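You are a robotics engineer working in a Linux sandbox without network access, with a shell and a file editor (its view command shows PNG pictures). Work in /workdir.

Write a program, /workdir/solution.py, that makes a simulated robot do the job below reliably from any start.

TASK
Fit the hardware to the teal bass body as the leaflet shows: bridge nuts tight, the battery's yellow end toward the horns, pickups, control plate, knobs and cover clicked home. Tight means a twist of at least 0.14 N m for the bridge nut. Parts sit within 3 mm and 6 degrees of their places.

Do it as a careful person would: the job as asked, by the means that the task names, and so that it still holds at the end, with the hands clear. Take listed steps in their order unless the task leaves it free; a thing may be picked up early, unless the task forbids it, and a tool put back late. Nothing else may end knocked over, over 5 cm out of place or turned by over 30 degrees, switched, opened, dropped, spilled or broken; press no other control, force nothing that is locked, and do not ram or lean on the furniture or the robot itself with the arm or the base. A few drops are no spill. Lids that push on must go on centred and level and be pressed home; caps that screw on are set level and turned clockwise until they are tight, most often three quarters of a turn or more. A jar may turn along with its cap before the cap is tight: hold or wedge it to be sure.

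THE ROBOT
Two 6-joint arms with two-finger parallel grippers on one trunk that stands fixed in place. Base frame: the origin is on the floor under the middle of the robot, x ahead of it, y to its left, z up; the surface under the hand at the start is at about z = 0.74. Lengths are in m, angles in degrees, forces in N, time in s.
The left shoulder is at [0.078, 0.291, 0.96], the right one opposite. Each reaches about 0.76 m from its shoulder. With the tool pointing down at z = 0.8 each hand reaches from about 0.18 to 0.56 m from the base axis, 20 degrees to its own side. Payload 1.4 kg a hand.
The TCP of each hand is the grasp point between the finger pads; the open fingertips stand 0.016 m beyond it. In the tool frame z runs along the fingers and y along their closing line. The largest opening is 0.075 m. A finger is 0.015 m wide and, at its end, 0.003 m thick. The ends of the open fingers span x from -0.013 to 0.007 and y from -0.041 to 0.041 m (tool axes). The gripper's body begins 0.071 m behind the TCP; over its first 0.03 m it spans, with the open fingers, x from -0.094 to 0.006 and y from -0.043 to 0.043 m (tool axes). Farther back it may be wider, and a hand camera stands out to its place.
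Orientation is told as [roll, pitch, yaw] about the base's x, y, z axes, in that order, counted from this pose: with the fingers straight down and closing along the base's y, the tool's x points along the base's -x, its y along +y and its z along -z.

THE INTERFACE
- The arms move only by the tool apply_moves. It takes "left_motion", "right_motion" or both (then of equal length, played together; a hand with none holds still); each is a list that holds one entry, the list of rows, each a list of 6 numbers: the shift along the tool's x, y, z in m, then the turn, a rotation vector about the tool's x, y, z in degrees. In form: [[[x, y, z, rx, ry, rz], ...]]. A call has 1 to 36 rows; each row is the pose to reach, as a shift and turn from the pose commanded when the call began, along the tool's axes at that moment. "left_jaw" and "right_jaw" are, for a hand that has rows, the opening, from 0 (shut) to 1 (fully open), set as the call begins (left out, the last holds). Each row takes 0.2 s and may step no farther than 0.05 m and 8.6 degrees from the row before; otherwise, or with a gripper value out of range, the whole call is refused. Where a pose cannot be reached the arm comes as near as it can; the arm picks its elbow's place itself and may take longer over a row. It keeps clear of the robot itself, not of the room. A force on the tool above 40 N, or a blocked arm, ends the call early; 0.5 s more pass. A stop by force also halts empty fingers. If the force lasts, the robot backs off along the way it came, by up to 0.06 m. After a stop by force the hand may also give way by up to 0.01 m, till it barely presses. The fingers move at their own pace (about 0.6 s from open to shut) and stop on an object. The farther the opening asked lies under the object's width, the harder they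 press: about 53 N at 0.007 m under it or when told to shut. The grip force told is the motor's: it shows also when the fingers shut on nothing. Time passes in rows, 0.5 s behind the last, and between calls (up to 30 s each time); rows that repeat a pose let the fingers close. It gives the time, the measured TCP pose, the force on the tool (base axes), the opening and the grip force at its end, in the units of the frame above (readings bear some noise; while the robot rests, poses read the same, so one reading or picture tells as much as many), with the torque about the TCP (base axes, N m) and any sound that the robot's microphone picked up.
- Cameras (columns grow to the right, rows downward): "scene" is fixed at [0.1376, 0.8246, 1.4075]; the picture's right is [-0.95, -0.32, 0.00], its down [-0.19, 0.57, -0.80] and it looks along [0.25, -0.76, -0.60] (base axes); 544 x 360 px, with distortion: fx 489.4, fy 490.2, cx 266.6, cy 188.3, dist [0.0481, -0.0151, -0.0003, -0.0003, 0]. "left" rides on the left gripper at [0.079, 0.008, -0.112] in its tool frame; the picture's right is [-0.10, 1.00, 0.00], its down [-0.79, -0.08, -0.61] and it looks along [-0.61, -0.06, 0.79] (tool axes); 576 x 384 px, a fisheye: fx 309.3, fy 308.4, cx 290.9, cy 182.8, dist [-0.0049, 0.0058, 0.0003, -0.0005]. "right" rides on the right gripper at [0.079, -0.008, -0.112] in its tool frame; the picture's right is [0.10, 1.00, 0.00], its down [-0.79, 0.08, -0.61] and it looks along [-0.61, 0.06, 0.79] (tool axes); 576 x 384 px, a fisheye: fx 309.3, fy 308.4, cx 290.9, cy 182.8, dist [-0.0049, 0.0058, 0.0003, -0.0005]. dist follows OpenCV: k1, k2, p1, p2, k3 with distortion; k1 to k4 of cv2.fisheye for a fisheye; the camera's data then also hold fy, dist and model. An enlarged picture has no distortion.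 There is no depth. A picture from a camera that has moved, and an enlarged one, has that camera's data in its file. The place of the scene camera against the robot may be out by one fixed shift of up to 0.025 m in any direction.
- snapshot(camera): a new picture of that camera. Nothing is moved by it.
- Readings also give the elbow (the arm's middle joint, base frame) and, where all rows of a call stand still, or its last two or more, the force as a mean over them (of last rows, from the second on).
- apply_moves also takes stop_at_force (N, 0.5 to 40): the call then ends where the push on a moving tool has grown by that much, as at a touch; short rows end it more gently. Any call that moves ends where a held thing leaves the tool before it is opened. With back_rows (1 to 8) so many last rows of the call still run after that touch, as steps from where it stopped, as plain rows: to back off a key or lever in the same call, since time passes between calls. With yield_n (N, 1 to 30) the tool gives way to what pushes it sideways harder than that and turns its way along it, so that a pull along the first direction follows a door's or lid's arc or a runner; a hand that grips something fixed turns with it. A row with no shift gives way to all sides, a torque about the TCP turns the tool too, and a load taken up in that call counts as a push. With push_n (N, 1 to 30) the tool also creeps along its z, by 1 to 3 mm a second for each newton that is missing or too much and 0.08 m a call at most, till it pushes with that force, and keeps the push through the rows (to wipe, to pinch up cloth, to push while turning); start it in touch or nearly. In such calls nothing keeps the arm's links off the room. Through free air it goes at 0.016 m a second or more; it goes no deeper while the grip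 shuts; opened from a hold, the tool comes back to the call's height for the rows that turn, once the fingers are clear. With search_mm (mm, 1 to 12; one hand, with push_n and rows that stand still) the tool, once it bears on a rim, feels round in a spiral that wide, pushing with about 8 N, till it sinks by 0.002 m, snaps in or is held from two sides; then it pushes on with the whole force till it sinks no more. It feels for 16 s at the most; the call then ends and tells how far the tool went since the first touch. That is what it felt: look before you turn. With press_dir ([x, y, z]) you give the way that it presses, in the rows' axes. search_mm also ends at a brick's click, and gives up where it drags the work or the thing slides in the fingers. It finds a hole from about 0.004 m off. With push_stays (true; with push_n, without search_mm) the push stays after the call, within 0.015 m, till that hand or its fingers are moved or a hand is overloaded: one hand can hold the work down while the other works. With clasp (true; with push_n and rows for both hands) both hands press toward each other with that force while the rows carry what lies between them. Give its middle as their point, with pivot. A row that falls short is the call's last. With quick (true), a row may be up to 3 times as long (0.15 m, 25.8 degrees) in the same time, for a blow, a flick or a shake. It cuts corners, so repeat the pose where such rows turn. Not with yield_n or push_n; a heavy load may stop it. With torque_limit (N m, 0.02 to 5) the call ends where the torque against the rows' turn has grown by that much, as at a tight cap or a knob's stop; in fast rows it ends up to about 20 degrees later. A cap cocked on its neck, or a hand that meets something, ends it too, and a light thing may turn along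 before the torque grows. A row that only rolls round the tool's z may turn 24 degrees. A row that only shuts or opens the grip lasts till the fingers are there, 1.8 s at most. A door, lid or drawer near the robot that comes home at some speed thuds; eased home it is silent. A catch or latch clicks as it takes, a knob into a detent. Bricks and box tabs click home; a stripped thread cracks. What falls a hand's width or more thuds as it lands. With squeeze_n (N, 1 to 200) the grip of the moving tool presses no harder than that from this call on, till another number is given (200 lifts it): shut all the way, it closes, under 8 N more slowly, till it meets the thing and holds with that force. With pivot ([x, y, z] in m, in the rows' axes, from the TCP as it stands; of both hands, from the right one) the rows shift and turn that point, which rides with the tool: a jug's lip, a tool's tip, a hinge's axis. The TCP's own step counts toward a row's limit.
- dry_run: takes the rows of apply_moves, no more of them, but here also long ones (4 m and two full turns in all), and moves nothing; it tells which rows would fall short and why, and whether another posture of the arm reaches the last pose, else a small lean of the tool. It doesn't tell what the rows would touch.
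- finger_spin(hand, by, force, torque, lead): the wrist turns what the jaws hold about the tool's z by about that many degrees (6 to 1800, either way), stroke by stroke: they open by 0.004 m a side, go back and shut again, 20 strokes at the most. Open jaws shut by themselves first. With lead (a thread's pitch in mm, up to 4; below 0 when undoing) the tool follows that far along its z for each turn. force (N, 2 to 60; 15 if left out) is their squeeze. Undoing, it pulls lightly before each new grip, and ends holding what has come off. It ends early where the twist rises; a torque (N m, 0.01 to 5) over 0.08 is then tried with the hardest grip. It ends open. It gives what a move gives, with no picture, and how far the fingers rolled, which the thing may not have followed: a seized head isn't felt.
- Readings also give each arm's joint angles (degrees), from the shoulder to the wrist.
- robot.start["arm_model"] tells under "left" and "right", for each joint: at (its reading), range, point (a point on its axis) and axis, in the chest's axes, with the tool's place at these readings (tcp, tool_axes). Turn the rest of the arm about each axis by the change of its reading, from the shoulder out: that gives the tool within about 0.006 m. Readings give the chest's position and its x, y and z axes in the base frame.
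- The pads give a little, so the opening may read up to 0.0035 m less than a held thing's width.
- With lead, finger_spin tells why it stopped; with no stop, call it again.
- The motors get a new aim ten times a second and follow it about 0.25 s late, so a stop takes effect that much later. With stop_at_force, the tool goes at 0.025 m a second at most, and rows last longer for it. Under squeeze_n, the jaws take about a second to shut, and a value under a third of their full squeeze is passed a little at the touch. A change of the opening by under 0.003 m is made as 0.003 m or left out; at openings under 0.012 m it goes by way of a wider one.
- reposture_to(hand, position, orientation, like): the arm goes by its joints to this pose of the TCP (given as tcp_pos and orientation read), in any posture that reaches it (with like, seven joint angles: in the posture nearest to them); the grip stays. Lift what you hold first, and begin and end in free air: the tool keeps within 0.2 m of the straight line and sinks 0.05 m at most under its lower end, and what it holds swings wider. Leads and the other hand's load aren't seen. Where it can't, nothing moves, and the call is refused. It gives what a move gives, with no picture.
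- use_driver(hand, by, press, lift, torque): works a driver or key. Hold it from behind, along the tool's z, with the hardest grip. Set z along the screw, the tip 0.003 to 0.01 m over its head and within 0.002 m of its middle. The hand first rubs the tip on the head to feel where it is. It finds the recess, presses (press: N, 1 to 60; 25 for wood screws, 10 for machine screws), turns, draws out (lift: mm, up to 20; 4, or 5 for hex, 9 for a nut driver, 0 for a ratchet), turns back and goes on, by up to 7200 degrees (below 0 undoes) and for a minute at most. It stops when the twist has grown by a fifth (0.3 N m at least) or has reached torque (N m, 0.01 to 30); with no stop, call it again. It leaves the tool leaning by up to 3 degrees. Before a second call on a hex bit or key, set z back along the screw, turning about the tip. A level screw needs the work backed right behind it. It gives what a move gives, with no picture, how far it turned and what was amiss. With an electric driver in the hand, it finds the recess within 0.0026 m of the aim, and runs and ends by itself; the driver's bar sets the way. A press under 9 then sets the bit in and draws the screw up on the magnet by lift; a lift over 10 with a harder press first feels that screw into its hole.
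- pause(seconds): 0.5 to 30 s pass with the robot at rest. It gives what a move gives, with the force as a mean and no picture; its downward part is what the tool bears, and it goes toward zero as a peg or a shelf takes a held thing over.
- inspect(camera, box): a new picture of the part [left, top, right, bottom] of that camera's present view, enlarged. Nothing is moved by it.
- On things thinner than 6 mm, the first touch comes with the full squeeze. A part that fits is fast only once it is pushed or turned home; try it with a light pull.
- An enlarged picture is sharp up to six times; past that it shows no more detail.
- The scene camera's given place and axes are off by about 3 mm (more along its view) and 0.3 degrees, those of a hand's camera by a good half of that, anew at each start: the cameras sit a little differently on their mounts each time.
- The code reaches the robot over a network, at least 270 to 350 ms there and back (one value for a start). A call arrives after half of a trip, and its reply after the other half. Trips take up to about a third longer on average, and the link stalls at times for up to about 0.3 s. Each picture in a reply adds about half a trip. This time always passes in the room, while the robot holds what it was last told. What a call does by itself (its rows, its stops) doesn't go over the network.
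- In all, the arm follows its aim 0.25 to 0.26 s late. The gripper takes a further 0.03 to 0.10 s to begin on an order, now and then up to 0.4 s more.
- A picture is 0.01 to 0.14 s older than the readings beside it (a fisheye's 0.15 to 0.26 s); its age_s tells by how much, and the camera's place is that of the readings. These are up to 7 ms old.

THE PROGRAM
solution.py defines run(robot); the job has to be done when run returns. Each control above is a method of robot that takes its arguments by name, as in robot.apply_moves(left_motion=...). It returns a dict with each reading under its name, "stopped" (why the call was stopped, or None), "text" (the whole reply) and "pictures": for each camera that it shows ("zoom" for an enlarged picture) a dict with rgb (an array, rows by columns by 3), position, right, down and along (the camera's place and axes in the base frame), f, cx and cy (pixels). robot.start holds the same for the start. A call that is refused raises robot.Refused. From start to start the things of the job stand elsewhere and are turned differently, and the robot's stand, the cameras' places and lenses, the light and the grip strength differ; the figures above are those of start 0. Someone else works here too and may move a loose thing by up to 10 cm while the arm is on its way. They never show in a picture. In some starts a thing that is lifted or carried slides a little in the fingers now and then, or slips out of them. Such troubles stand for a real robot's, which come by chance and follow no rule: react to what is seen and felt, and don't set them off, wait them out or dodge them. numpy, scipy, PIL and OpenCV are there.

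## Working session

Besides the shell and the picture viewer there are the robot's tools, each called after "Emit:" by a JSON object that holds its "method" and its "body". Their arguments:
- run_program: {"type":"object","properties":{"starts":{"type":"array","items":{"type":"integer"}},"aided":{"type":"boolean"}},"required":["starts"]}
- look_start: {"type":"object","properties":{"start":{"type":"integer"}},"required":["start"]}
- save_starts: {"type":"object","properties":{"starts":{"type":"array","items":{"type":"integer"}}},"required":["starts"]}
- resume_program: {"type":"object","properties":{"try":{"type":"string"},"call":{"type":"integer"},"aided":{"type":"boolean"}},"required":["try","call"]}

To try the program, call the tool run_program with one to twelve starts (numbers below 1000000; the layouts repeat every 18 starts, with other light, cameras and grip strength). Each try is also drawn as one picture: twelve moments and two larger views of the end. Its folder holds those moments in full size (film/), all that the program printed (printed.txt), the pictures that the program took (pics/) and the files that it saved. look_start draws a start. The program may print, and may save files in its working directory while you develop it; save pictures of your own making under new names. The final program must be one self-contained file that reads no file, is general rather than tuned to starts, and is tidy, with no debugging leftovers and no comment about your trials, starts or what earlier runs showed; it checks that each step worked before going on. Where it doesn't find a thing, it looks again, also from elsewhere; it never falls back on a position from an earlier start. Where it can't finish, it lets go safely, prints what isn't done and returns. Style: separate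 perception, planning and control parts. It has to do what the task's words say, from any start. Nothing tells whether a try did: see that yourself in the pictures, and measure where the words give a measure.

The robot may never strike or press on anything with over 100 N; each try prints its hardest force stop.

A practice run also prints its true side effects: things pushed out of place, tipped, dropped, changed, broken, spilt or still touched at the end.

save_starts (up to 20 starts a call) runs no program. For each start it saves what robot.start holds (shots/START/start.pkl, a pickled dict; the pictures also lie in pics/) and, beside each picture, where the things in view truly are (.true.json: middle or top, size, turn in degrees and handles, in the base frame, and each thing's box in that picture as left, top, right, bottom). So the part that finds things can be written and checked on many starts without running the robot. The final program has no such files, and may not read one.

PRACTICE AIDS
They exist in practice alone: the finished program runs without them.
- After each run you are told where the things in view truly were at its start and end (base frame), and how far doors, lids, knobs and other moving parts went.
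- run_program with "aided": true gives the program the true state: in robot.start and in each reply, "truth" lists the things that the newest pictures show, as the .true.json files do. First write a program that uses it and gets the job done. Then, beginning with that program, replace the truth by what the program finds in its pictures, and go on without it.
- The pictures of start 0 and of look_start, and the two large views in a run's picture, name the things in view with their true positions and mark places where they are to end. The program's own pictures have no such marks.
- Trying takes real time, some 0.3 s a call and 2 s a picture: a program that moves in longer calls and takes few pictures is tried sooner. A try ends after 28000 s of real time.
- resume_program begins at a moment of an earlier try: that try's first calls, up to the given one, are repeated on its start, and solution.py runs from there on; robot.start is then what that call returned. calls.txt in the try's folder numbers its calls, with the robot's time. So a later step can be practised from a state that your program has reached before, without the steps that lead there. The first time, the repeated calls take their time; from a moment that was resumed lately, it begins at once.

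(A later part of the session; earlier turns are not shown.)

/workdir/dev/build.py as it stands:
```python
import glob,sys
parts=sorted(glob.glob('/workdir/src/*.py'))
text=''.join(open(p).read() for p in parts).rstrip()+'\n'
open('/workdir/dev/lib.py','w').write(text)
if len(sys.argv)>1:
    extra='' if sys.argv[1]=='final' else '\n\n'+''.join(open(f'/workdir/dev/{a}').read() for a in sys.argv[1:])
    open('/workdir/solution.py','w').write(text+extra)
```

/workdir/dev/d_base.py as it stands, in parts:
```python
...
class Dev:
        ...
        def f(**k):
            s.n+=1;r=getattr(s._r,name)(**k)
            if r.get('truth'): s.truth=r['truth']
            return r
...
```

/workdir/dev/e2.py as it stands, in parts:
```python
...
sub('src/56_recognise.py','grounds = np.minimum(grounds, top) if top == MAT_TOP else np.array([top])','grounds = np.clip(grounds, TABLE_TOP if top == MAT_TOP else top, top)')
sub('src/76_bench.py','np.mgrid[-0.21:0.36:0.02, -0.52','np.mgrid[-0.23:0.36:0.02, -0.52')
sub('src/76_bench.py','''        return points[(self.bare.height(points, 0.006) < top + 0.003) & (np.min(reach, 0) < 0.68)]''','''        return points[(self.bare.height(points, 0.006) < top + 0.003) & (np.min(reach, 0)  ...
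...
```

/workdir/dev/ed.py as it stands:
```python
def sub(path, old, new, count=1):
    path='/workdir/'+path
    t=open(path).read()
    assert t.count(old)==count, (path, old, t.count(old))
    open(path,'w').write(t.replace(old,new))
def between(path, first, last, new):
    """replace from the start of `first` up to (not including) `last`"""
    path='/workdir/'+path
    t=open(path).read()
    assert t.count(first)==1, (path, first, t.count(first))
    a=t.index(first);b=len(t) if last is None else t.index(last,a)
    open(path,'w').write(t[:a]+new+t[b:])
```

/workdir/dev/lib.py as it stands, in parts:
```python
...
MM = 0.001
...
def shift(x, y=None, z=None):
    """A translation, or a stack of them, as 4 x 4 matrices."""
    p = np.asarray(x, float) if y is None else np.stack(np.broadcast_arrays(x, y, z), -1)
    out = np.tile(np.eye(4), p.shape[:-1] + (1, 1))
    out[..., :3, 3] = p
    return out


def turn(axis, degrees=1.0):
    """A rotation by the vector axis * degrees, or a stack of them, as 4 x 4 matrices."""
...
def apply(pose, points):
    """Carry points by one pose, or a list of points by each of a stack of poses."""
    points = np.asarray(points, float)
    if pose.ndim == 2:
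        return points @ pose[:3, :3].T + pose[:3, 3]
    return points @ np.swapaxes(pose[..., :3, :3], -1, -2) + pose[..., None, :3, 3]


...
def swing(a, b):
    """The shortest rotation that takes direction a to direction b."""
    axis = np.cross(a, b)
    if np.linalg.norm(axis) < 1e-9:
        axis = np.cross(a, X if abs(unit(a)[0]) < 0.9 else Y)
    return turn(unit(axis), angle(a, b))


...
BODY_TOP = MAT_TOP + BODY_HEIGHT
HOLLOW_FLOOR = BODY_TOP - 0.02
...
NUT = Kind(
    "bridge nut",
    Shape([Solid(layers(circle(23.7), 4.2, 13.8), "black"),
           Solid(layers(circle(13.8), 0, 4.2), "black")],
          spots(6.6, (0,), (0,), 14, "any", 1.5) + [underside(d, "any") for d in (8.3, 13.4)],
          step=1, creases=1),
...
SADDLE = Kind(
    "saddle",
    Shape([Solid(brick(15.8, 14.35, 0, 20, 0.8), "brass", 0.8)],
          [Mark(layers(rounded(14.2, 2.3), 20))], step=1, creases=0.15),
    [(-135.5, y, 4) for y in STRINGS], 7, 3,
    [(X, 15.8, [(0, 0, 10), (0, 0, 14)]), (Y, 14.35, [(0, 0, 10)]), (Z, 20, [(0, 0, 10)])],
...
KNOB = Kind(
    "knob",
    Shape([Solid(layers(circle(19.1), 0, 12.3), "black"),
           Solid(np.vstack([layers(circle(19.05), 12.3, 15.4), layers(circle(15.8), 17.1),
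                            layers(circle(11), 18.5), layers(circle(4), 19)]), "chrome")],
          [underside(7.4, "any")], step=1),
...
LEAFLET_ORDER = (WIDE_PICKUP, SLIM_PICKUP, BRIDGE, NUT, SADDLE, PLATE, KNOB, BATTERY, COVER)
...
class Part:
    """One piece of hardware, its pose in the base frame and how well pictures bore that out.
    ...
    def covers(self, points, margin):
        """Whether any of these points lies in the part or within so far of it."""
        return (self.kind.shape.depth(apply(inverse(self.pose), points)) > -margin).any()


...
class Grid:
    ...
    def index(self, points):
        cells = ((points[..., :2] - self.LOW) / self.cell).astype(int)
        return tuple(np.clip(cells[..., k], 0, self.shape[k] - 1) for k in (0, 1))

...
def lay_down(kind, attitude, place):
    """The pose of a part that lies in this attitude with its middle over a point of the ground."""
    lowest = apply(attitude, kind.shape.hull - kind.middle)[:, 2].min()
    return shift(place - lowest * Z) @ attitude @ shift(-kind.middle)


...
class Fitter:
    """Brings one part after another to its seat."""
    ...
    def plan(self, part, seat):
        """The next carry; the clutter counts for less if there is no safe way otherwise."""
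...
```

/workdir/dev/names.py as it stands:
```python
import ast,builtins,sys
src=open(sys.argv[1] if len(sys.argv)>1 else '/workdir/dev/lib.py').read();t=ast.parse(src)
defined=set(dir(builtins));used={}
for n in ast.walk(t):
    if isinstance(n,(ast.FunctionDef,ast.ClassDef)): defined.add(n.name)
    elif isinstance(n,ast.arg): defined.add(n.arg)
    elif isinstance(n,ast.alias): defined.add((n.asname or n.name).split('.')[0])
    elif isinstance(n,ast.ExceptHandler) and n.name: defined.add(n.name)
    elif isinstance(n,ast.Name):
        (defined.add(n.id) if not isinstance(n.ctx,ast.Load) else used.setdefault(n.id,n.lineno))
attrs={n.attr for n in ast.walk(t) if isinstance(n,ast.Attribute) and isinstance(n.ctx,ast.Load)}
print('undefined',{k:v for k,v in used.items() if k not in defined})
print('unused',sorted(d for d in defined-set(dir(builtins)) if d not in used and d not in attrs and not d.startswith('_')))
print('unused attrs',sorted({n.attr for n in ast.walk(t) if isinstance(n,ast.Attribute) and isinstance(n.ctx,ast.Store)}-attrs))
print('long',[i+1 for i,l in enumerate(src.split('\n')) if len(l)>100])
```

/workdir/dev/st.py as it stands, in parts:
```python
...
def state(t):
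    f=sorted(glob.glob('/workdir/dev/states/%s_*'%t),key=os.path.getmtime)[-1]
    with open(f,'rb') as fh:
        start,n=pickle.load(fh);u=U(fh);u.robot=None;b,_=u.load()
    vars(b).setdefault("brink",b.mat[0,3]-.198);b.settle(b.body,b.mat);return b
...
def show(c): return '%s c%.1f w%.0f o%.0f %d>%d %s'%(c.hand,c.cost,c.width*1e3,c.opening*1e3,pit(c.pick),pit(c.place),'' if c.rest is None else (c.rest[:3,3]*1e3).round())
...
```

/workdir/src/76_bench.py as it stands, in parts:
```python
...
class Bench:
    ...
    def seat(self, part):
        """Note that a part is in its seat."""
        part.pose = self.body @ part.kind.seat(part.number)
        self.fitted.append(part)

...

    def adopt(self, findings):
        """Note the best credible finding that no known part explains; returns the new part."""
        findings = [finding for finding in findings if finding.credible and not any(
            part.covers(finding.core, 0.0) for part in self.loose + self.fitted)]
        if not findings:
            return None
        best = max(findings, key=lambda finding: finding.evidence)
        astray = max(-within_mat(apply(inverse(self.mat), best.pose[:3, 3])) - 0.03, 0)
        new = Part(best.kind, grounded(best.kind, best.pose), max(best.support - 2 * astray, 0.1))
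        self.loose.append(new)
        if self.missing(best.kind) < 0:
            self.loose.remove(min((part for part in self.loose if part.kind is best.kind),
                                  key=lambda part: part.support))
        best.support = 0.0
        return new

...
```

```bash
cd /workdir/dev; cat > /tmp/e.py <<'EOF'
from ed import *
between('src/76_bench.py','''    def adopt(self, findings):''','''        astray =''','''    def adopt(self, findings):
        """Take the best credible finding that no known part explains, and note it as a part."""
        fresh = [finding for finding in findings if finding.credible and not any(
            part.covers(finding.core, 0.0) for part in self.loose + self.fitted)]
        if not fresh:
            return None
        best = max(fresh, key=lambda finding: finding.evidence)
        findings.remove(best)
''')
sub('src/76_bench.py','''        best.support = 0.0
''','')
EOF
PYTHONPATH=. python3 /tmp/e.py; cd ..; python3 dev/build.py; python3 dev/names.py
cat > dev/cb2.py <<'EOF'
from st import *
import time
b=state('2170.8');f=Fitter(b);rng=np.random.default_rng(1)
print(b.loose)
def test(kind,up,yaw,x,y,z,clampbox=None):
    pose=lay_down(kind,turn(Z,yaw)@swing(up,Z),np.array([x*MM,y*MM,z-BODY_TOP]))
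    if clampbox is not None:
        h=apply(pose,kind.shape.hull);lo,hi=np.array(clampbox)*MM
        pose=shift(*(np.maximum(lo-h.min(0)[:2],0)+np.minimum(hi-h.max(0)[:2],0)),0)@pose
    part=Part(kind,b.body@pose,studied=True);b.loose.append(part);t=time.time()
    keep=b.fitted;b.fitted=[p for p in keep if LEAFLET_ORDER.index(p.kind)<LEAFLET_ORDER.index(kind)]
    c=f.plan(part,b.body@kind.seat(0));b.loose.remove(part);b.fitted=keep
    print(kind.name,up,int(yaw),(apply(pose,kind.middle)*1e3).round(),'%.0fs'%(time.time()-t),None if c is None else 'DRAG r%.1f %s'%(c.risk,c.move*1e3) if isinstance(c,Drag) else 'ROUGH'*c.rough+' r%.1f '%c.risk+show(c),flush=True)
box=[(84.5,-27.9),(160,27.9)]
for kind in (KNOB,NUT,SADDLE):
    for x,y in ((110,-8),(110,30),(80,30)):
        for up in (Z,X): test(kind,up,rng.uniform(0,360),x,y,HOLLOW_FLOOR,box)
box=[(-140,-111.6),(-31,-88.4)]
for up in (Z,X,Y): test(SADDLE,up,rng.uniform(-20,20),-80,-100,HOLLOW_FLOOR,box)
test(NUT,X,90,-80,-100,HOLLOW_FLOOR,box)
EOF
cd dev; OMP_NUM_THREADS=1 timeout 570 python3 cb2.py 2>&1 | cut -c1-200
```

```text
undefined {}
unused []
unused attrs []
long []
[Part(kind=Kind(name='battery cover', shape=<lib.Shape object at 0x7f23ba1751d0>, seats=[(-75.5, 95, 0)], entry=8, let_go=4, grips=[(array([0., 1., 0.]), 31.5, [(0, 0, 3), (0, 0, 6), (0, 0, 9)]), (arr
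        [ 0.,  1.,  0.,  0.],
        [ 0.,  0.,  1.,  0.],
        [ 0.,  0.,  0.,  1.]],

       [[-1., -0.,  0.,  0.],
        [ 0., -1.,  0.,  0.],
        [ 0.,  0.,  1.,  0.],
        [ 0.,  0.,  0.,  1.]]]), round=False, aliases=array([[[1., 0., 0., 0.],
        [0., 1., 0., 0.],
        [0., 0., 1., 0.],
        [0., 0., 0., 1.]]]), clicks=True, host=None), pose=array([[-0.93, -0.37,  0.01,  0.61],
       [ 0.37, -0.93, -0.  , -0.28],
       [ 0.01, -0.  ,  1.  ,  0.75],
       [ 0.  ,  0.  ,  0.  ,  1.  ]]), support=np.float64(0.8866224892761033), studied=False, number=None, fast=False, home=False), Part(kind=Kind(name='battery', shape=<lib.Shape object at 0x7f23ba17
        [ 0.  ,  1.  ,  0.  ,  0.  ],
        [ 0.  ,  0.  ,  1.  ,  0.  ],
        [ 0.  ,  0.  ,  0.  ,  1.  ]],

       [[ 1.  ,  0.  ,  0.  ,  0.  ],
        [ 0.  , -1.  , -0.  ,  0.  ],
        [ 0.  ,  0.  , -1.  ,  0.03],
        [ 0.  ,  0.  ,  0.  ,  1.  ]]]), round=False, aliases=array([[[1., 0., 0., 0.],
        [0., 1., 0., 0.],
        [0., 0., 1., 0.],
        [0., 0., 0., 1.]]]), clicks=False, host=None), pose=array([[-0.15, -0.99, -0.01,  0.5 ],
       [ 0.99, -0.15,  0.  , -0.17],
       [-0.  , -0.01,  1.  ,  0.75],
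       [ 0.  ,  0.  ,  0.  ,  1.  ]]), support=np.float64(0.745468882873648), studied=False, number=None, fast=False, home=False)]
knob [0. 0. 1.] 184 [110.  -8. -11.] 3s  r1.3 left c1.5 w19 o30 -7>-7 
knob [1. 0. 0.] 342 [110.  -8. -10.] 2s  r3.4 left c5.0 w19 o25 -38>52 
knob [0. 0. 1.] 51 [110.  18. -11.] 1s  r2.5 left c2.9 w19 o30 -15>-15 
knob [1. 0. 0.] 341 [110.  17. -10.] 5s  r2.7 right c9.2 w19 o30 -23>-7 [ 332. -150.  762.]
knob [0. 0. 1.] 112 [ 94.  18. -11.] 19s DRAG r6.6 [-13.86  -5.74   0.  ]
knob [1. 0. 0.] 152 [ 97.  15. -10.] 15s ROUGH r4.5 left c4.5 w21 o30 11>11 [327. 328. 762.]
bridge nut [0. 0. 1.] 297 [110.  -8. -13.] 3s  r1.6 left c1.7 w24 o35 -7>-7 
bridge nut [1. 0. 0.] 147 [110.  -8.  -8.] 6s  r1.0 right c7.4 w14 o25 0>0 [322. -17. 804.]
bridge nut [0. 0. 1.] 197 [110.  16. -13.] 1s  r2.9 left c3.2 w24 o35 -15>-15 
bridge nut [1. 0. 0.] 9 [110.  16.  -8.] 4s  r1.5 right c7.8 w14 o25 -30>0 [ 330. -148.  764.]
bridge nut [0. 0. 1.] 271 [ 96.  16. -13.] 29s DRAG r6.7 [ -5.74 -13.86   0.  ]
bridge nut [1. 0. 0.] 193 [93. 15. -8.] 22s ROUGH r4.6 right c4.6 w25 o45 2>2 [ 369. -198.  764.]
saddle [0. 0. 1.] 118 [110.  -8. -10.] 1s  r2.1 left c2.3 w16 o27 -15>-15 
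saddle [1. 0. 0.] 283 [110.  -8. -12.] 6s  r1.0 right c13.9 w14 o25 0>0 [ 318. -136.  760.]
saddle [0. 0. 1.] 109 [110.  18. -10.] 3s  r2.3 right c7.8 w14 o25 -38>-34 [325.  85. 792.]
saddle [1. 0. 0.] 163 [110.  18. -12.] 3s  r3.9 right c16.9 w20 o26 7>7 [ 334. -148.  760.]
saddle [0. 0. 1.] 48 [ 95.  17. -10.] 17s ROUGH r4.6 right c4.6 w15 o26 -21>-21 [ 385. -143.  752.]
saddle [1. 0. 0.] 145 [ 97.  16. -12.] 16s ROUGH r4.1 right c4.1 w15 o29 -18>-18 [ 389. -134.  760.]
saddle [0. 0. 1.] -11 [ -80. -100.  -10.] 10s ROUGH r3.4 left c3.4 w18 o37 -6>-6 [325. 337. 752.]
saddle [1. 0. 0.] -9 [ -80. -100.  -12.] 9s ROUGH r3.7 left c3.7 w22 o41 -10>-10 [394. 344. 760.]
saddle [0. 1. 0.] 10 [ -80. -100.  -13.] 17s ROUGH r5.0 right c5.0 w17 o33 -22>-22 [ 387. -133.  759.]
bridge nut [1. 0. 0.] 90 [ -80. -100.   -8.] 4s  r2.7 left c9.2 w24 o35 -22>-22 [450. 332. 764.]
```

```bash
cd /workdir && wc -l src/*.py && python3 dev/build.py d_base.py d_log.py d_run.py && python3 dev/names.py; grep -n CHECKPOINT runs/047_start94/log.txt | tail -20; ls runs | tail -12
```

```text
    31 src/00_head.py
    97 src/10_geometry.py
    92 src/20_arm.py
   189 src/30_shapes.py
    81 src/40_models.py
   168 src/44_parts.py
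   249 src/50_views.py
   237 src/54_body.py
   269 src/56_recognise.py
   195 src/57_spot.py
   256 src/60_terrain.py
   421 src/64_grasps.py
   219 src/70_control.py
   342 src/76_bench.py
   516 src/80_handling.py
    81 src/90_job.py
  3443 total
undefined {}
unused []
unused attrs []
long []
2:CHECKPOINT set_up call 47 t 124.9
22:CHECKPOINT inventory call 116 t 391.8
37:CHECKPOINT wide pickup call 171 t 492.9
59:CHECKPOINT slim pickup call 261 t 675.0
80:CHECKPOINT bridge call 331 t 810.6
97:CHECKPOINT bridge nut call 475 t 1180.4
111:CHECKPOINT bridge nut call 601 t 1514.1
122:CHECKPOINT saddle call 642 t 1586.8
133:CHECKPOINT saddle call 679 t 1647.9
144:CHECKPOINT saddle call 723 t 1724.6
155:CHECKPOINT saddle call 761 t 1795.8
179:CHECKPOINT control plate call 828 t 1935.4
200:CHECKPOINT knob call 902 t 2090.2
213:CHECKPOINT knob call 946 t 2170.8
046_start60
046_start63
046_start73
046_start76
047_start115
047_start116
047_start122
047_start78
047_start81
047_start94
048_start78
049_start78
```

Emit:
{"method": "resume_program", "body": {"try": "047_start94", "call": 946, "aided": true}}

```text
start 94: the program ran to its end; ended at 2767 s after 270 calls; force stops 0; side effects: none; picture: runs/050_start94/film.png
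truly, at the start (base frame, m): bass body middle [0.399, 0.079, 0.783], turned -93.0 degrees; bass bridge middle [0.362, 0.379, 0.757], turned 32.0 degrees; string saddle middle [0.467, 0.442, 0.762], turned 88.0 degrees; string saddle middle [0.268, 0.433, 0.762], turned -118.0 degrees; string saddle middle [0.508, 0.449, 0.762], turned -116.0 degrees; string saddle middle [0.542, 0.341, 0.762], turned 147.0 degrees; bass battery middle [0.503, -0.171, 0.765], turned 99.0 degrees; wide pickup middle [0.314, -0.176, 0.768], turned 179.0 degrees; slim pickup middle [0.398, -0.201, 0.762], turned 64.0 degrees; bridge nut middle [0.571, 0.457, 0.759], turned -3.0 degrees; bridge nut middle [0.528, 0.398, 0.759], turned -132.0 degrees; control plate middle [0.43, -0.266, 0.766], turned -1.0 degrees; dome knob middle [0.56, -0.176, 0.761], turned 116.0 degrees; dome knob middle [0.533, -0.309, 0.761], turned -41.0 degrees; dome knob middle [0.237, -0.181, 0.761], turned -108.0 degrees; battery cover middle [0.61, -0.274, 0.758], turned 159.0 degrees
truly, at the end (base frame, m): bass body middle [0.399, 0.079, 0.783], turned -93.0 degrees; bass bridge middle [0.409, 0.223, 0.797], turned -93.0 degrees; string saddle middle [0.418, 0.211, 0.806], turned 86.0 degrees; string saddle middle [0.379, 0.213, 0.806], turned -93.0 degrees; string saddle middle [0.436, 0.211, 0.806], turned -93.0 degrees; string saddle middle [0.399, 0.213, 0.806], turned 87.0 degrees; wide pickup middle [0.405, 0.133, 0.788], turned -93.0 degrees; slim pickup middle [0.401, 0.053, 0.788], turned 87.0 degrees; bridge nut middle [0.355, 0.215, 0.81], turned -93.0 degrees; bridge nut middle [0.463, 0.21, 0.81], turned 161.0 degrees; control plate middle [0.306, 0.168, 0.791], turned 87.0 degrees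; dome knob middle [0.309, 0.208, 0.807], turned -175.0 degrees; dome knob middle [0.304, 0.128, 0.807], turned -164.0 degrees; dome knob middle [0.306, 0.168, 0.807], turned -93.0 degrees; battery cover middle [0.5, 0.148, 0.798], turned -93.0 degrees; plectrum tin middle [0.278, -0.38, 0.748], turned -84.0 degrees
restore 2170.8_3059_1707_8483_1883_-4506_9678 /workdir/dev/states/2170.8_3059_1709_8480_1882_-4506_9677.pkl 7.0
All hardware is fitted.
hops -21 [1216|1001] cpu 98 mem 576
```

```bash
cd /workdir && cat runs/050_start94/log.txt | cut -c1-220
```

```text
== saddle 0
  measure [948|683] -0.7 col 0.97 [([0.379, 0.213, 0.806], 0)]
== saddle 1
  measure [950|684] -0.0 col 0.97 [([0.399, 0.213, 0.806], 0)]
== saddle 2
  measure [952|686] -1.0 col 0.98 [([0.418, 0.211, 0.806], 0)]
== saddle 3
  measure [954|688] -0.4 col 0.98 [([0.436, 0.211, 0.806], 0)]
== knob 0
  exam pale (274 -50 760) 35 []
  exam pale (341 -62 760) 16 []
  exam pale (384 87 800) 48 []
  exam pale (424 184 800) 14 []
  exam pale (463 149 800) 49 []
  exam pale (283 32 760) 14 []
find 134 missing {'knob': 1} exams 6 [977|716] []
  exam pale (275 -49 760) 41 []
  exam pale (277 -62 760) 18 []
  exam pale (345 -67 760) 12 []
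  exam pale (271 -26 760) 11 []
  exam pale (451 -94 760) 10 []
  exam pale (460 133 800) 14 []
  exam pale (280 56 760) 64 []
  exam pale (261 121 760) 55 []
  exam pale (375 99 800) 47 []
  exam pale (368 258 800) 44 []
  exam pale (504 108 800) 25 []
  exam pale (473 486 760) 26 []
  exam pale (743 -480 760) 28 []
find 1249 missing {'knob': 1} exams 19 [1034|819] []
  study [1046|834] knob (385 -31 782) T87 s0.73 n 2 sup 0.70 col 0.92 sure 9.0
  plan [1046|839] left  c6.3 r4.1 w19 o30 -33>52 
  sight (1.9 1.4 -0.3) 0.8 deg sup 0.70
  held (-0.0 -0.2 -0.3 0.1 -0.4 0.1) 0.85 w17.4
   aim off (1.4 1.0 8.3 -1.9 -0.7 0.0) held (-1.5 -0.9 -0.8 -0.1 2.3 -0.3) 0.84 seat (0.3 -0.2 0.8) 0.64 0.83
   aim off (1.6 0.5 5.1 0.1 -0.1 0.0) held (-0.6 0.3 0.5 -0.1 0.0 -0.1) 0.84 seat (-0.3 -0.8 0.8) 0.65 0.86
   aim off (-0.5 1.0 -8.7 1.4 1.3 -0.0) held (0.5 -0.4 -0.3 -0.1 -0.9 -0.3) 0.80 seat (-0.4 -0.3 0.3) 0.65 0.86
   bear 10 (-0.4 0.1 -0.8) 0.6 deg F (1 1 10)
   ! [1075|865]  ['heard: snap']
   bear 18 (-0.6 0.8 -2.4) 0.3 deg F (-1 0 16)
  measure [1081|871] 0.4 col 0.98 [([0.309, 0.208, 0.807], 0)]
CHECKPOINT knob call 1082 t 2508.1
== battery 0
  study [1089|877] battery (501 -172 765) T0 s0.75 n 2 sup 0.70 col 1.00 sure 9.0
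  plan [1089|881] right  c6.1 r0.7 w17 o28 0>0 rest (313 73 792)
  sight (-1.6 2.3 0.2) 1.9 deg sup 0.72
  held (0.2 -1.1 1.9 0.4 0.1 -0.3) 0.75 w16.4
  held (0.2 0.7 0.5 0.2 -0.3 0.6) 0.70 w16.4
  plan [1108|895] left  c1.9 r1.0 w17 o28 0>0 
  sight (3.0 -0.4 0.2) 0.6 deg sup 0.70
  held (0.4 -0.2 0.3 -0.0 0.4 -0.1) 0.68 w16.1
   aim off (-4.6 2.1 11.4 0.3 0.7 1.0) held (-0.1 -0.7 -1.1 -0.5 0.2 -0.5) 0.69 seat (0.2 0.0 -0.0) 0.60 0.75
   aim off (1.2 0.6 4.9 -0.2 0.3 0.2) held (-0.1 0.2 -0.6 -0.1 0.0 -0.1) 0.67 seat (0.1 -0.5 0.6) 0.58 0.67
   aim off (2.3 -0.2 1.9 -0.0 -0.2 0.1) held (-0.0 -0.2 -0.4 -0.0 -0.1 -0.2) 0.69 seat (-0.7 0.1 -0.7) 0.56 0.64
   aim off (-0.8 1.1 -10.0 0.5 -0.3 -0.0) held (0.0 0.3 0.5 -0.1 0.1 0.2) 0.67 seat (-1.1 0.6 -0.3) 0.59 0.70
  measure [1143|928] 0.7 col 0.33 [([0.5, 0.149, 0.785], 0)]
CHECKPOINT battery call 1144 t 2626.7
== battery cover 0
  study [1156|939] battery cover (608 -275 758) T0 s0.89 n 3 sup 0.84 col 1.00 sure 9.0
  plan [1156|942] right  c6.2 r1.3 w63 o74 14>15 rest (337 1 792)
  sight (0.9 -2.8 0.4) 0.8 deg sup 0.83
  held (2.1 0.1 1.8 -0.1 -2.8 0.2) 0.85 w62.3
  held (-0.2 -1.0 -1.6 0.0 -0.2 0.1) 0.69 w62.3
  plan [1172|956] left  c1.5 r1.1 w32 o42 15>15 
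  sight (-0.7 0.1 0.3) 0.7 deg sup 0.46
  held (-0.8 -0.2 -1.4 0.0 -0.2 -0.3) 0.85 w30.7
   aim off (4.5 2.6 10.3 0.0 0.7 0.6) held (-0.1 -0.5 0.1 -0.0 0.7 -0.0) 0.67 seat (-0.8 -0.3 0.7) 0.64 0.81
   aim off (0.4 -0.3 10.3 -2.2 -0.3 -0.2) held (-0.7 -0.3 -1.2 -0.1 2.0 0.1) 0.67 seat (-0.5 0.2 0.2) 0.69 0.81
   gauge 1.7
   hooked 0.8
   bear 10 (-1.5 -1.4 -1.1) 0.5 deg F (-2 0 10)
   ! [1198|984]  ['heard: snap']
   bear 18 (-2.1 -0.5 -3.3) 0.8 deg F (1 -1 18)
  measure [1205|991] 0.3 col 0.81 [([0.5, 0.148, 0.798], 0)]
CHECKPOINT battery cover call 1206 t 2750.1
== saddle 0
  measure [1208|994] -0.2 col 0.98 [([0.379, 0.213, 0.806], 0)]
== saddle 1
   body moved (2.0 -0.6 -4.9) 0.65
  measure [1210|996] -1.6 col 0.88 [([0.399, 0.213, 0.806], 0)]
== saddle 2
  measure [1212|998] -0.5 col 0.86 [([0.418, 0.211, 0.806], 0)]
== saddle 3
  measure [1214|1000] -2.1 col 0.74 [([0.436, 0.211, 0.806], 0)]
All hardware is fitted.
```

View /workdir/runs/050_start94/film.png

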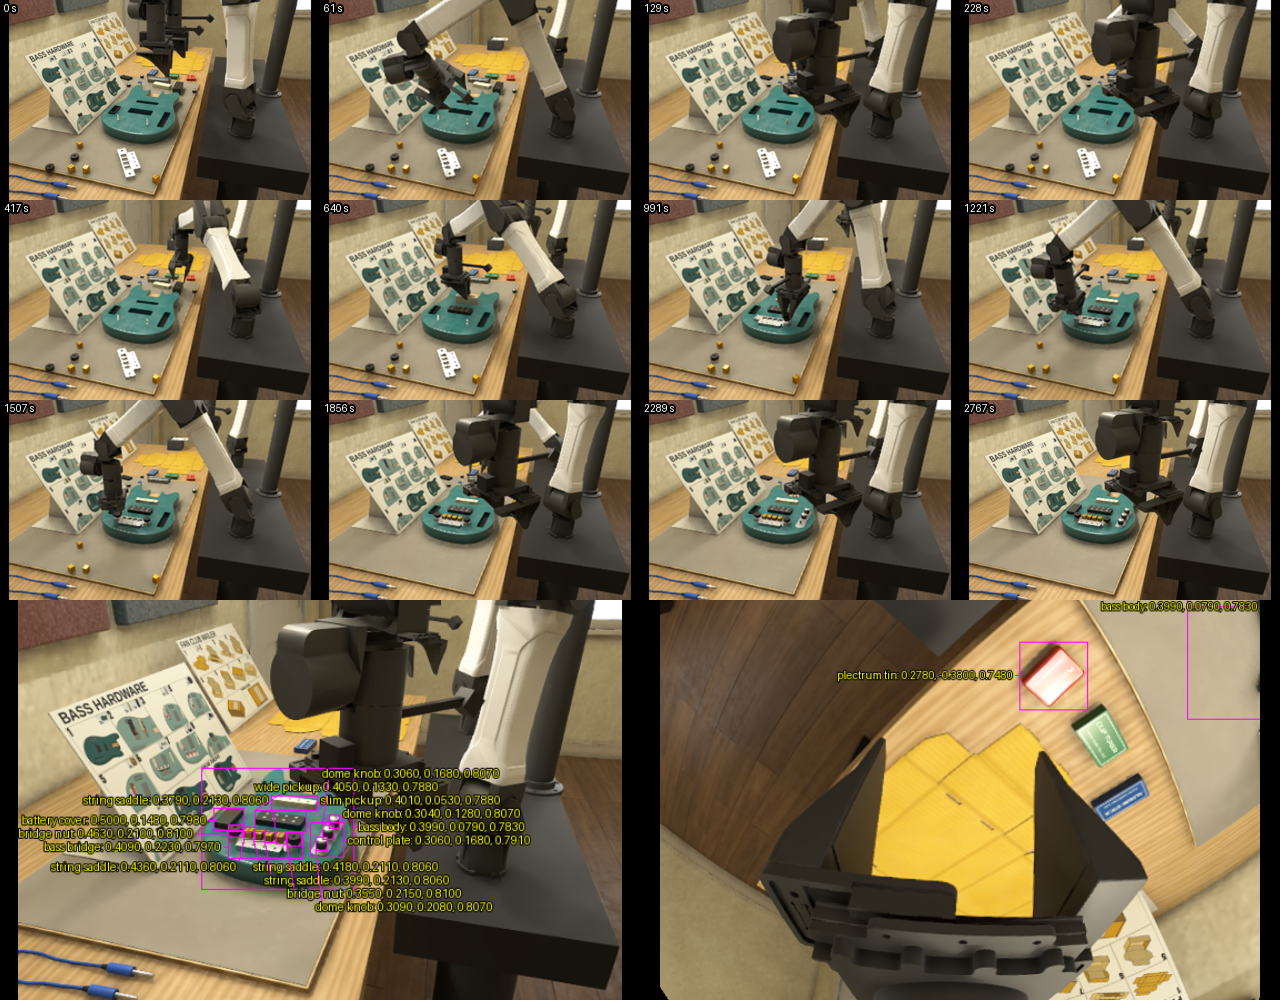

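```bash
cd /workdir
grep -h "measure" -B0 runs/04[4-7]*/log.txt | grep "0.785\]" | cut -c1-80 | head -30; python3 dev/build.py final && wc -l solution.py && head -40 solution.py && cat src/90_job.py
```

```text
  measure [1252|1883] 2.7 [([0.539, 0.052, 0.785], 0)]
  measure [1264|1895] -1.4 [([0.539, 0.052, 0.785], 0)]
  measure [1002|1426] -0.3 [([0.428, 0.146, 0.785], 0)]
  measure [1169|1786] -1.3 [([0.541, 0.1, 0.785], 0)]
  measure [1158|1709] -1.7 [([0.455, 0.005, 0.785], 0)]
  measure [951|1445] -0.1 [([0.441, 0.05, 0.785], 0)]
  measure [1037|1430] 0.4 [([0.5, 0.148, 0.785], 0)]
  measure [1134|1571] 10.2 [([0.567, 0.05, 0.785], 0)]
  measure [1145|1579] 0.2 [([0.567, 0.05, 0.785], 0)]
  measure [1192|1595] 0.6 [([0.491, 0.05, 0.785], 0)]
  measure [970|1280] -1.3 [([0.456, 0.005, 0.785], 0)]
  measure [1039|1496] 0.3 [([0.44, 0.05, 0.785], 0)]
  measure [1306|1535] -0.7 col 1.00 [([0.439, 0.053, 0.785], 0)]
  measure [1001|1238] 8.6 col 0.50 [([0.541, 0.05, 0.785], 0)]
  measure [1011|1246] -0.3 col 0.71 [([0.541, 0.05, 0.785], 0)]
  measure [1819|2113] -1.4 col 1.00 [([0.237, -0.014, 0.785], 0)]
  measure [1058|1367] -0.0 col 0.71 [([0.591, -0.049, 0.785], 0)]
  measure [1217|1425] NOT THERE col 0.25 [([0.5, 0.149, 0.785], 0)]
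  measure [1220|1428] -0.9 col 0.96 [([0.5, 0.149, 0.785], 0)]
  measure [1047|1618] 0.6 col 0.89 [([0.44, 0.05, 0.785], 0)]
  measure [1138|1646] -0.2 col 0.50 [([0.491, -0.05, 0.785], 0)]
  measure [973|1406] -0.4 col 0.73 [([0.455, 0.004, 0.785], 0)]
  measure [1124|1596] 0.5 col 0.92 [([0.237, -0.014, 0.785], 0)]
  measure [1034|1594] -0.4 col 0.50 [([0.49, 0.05, 0.785], 0)]
3443 solution.py
"""Fit the hardware to the teal bass body, in the order of the leaflet.

The file has these parts: geometry, models (arm, hand, body, hardware), perception, planning,
control and the job itself. Lengths are in m and angles in degrees unless a name says otherwise;
the drawings of the models are in mm.
"""
from contextlib import suppress
from copy import copy
from dataclasses import dataclass, field, replace
from functools import cache, cached_property
from itertools import product

import cv2
import numpy as np
from scipy.interpolate import CubicSpline
from scipy.optimize import least_squares
from scipy.spatial import ConvexHull, cKDTree
from scipy.spatial.transform import Rotation

MM = 0.001
HANDS = ("left", "right")


class Trouble(Exception):
    """A step did not work out; the message says what was seen or felt."""


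class Missing(Trouble):
    """A part was sought all over and not found."""


# ======================================================================================
# Geometry
# ======================================================================================

X, Y, Z = np.eye(3)


def unit(v):
    v = np.asarray(v, float)


# ======================================================================================
# The job
# ======================================================================================

class Job:
    """The steps of the leaflet, each tried again after a mishap."""

    def __init__(self, robot):
        self.bench = Bench(robot)
        self.fitter = Fitter(self.bench)

    def persist(self, step, *arguments, patience=15):
        """Do a step; after a mishap clear the hands, look at the body and try again."""
        self.bench.shunned.clear()
        while True:
            try:
                return step(*arguments)
            except Trouble as trouble:
                patience -= 5 if isinstance(trouble, Missing) else 1
                if self.bench.body is not None:
                    self.fitter.recover()
                if patience <= 0:
                    raise
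                print(f"Trying again: {trouble}.")
                if self.bench.body is not None:
                    with suppress(Trouble):
                        self.bench.find_body_again()

    def open_seats(self, kind):
        """The seats with no part home in them, from the robot outward as the fingers slant so."""
        bench = self.bench
        done = [part.number for part in bench.fitted if part.kind is kind and part.home]
        return sorted(set(range(len(kind.seats))) - set(done),
                      key=lambda number: (bench.body @ kind.seat(number))[0, 3])

    def prepare(self):
        self.persist(self.bench.set_up)
        self.persist(self.bench.find_parts, self.bench.floor())

    def check_saddles(self):
        """The saddles only stand in their pockets: see that each still does, or put it back."""
        for _ in range(3):
            before = list(self.bench.fitted)
            for number in range(len(SADDLE.seats)):
                self.persist(self.fitter.fit, SADDLE, number)
            if self.bench.fitted == before:
                break

    def assemble(self):
        for kind in LEAFLET_ORDER:
            while self.open_seats(kind):
                self.persist(self.fitter.fit, kind, self.open_seats(kind)[0])
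            if kind in (SADDLE, LEAFLET_ORDER[-1]):
                self.check_saddles()

    def undone(self):
        """The names of the parts that are not known to be home."""
        if self.bench.body is None:
            return [kind.name for kind in LEAFLET_ORDER for _ in kind.seats]
        return [kind.name for kind in LEAFLET_ORDER for _ in self.open_seats(kind)]

    def withdraw(self):
        """Take both hands away from the work."""
        if self.bench.body is not None:
            for arm in self.bench.arms.values():
                with suppress(Trouble):
                    arm.go(self.bench.terrain(), PARKED)


def run(robot):
    job = Job(robot)
    try:
        job.prepare()
        job.assemble()
    except Trouble as trouble:
        print(f"Stopped: {trouble}.")
    job.withdraw()
    undone = job.undone()
    print("Not done: " + ", ".join(undone) + "." if undone else "All hardware is fitted.")
```

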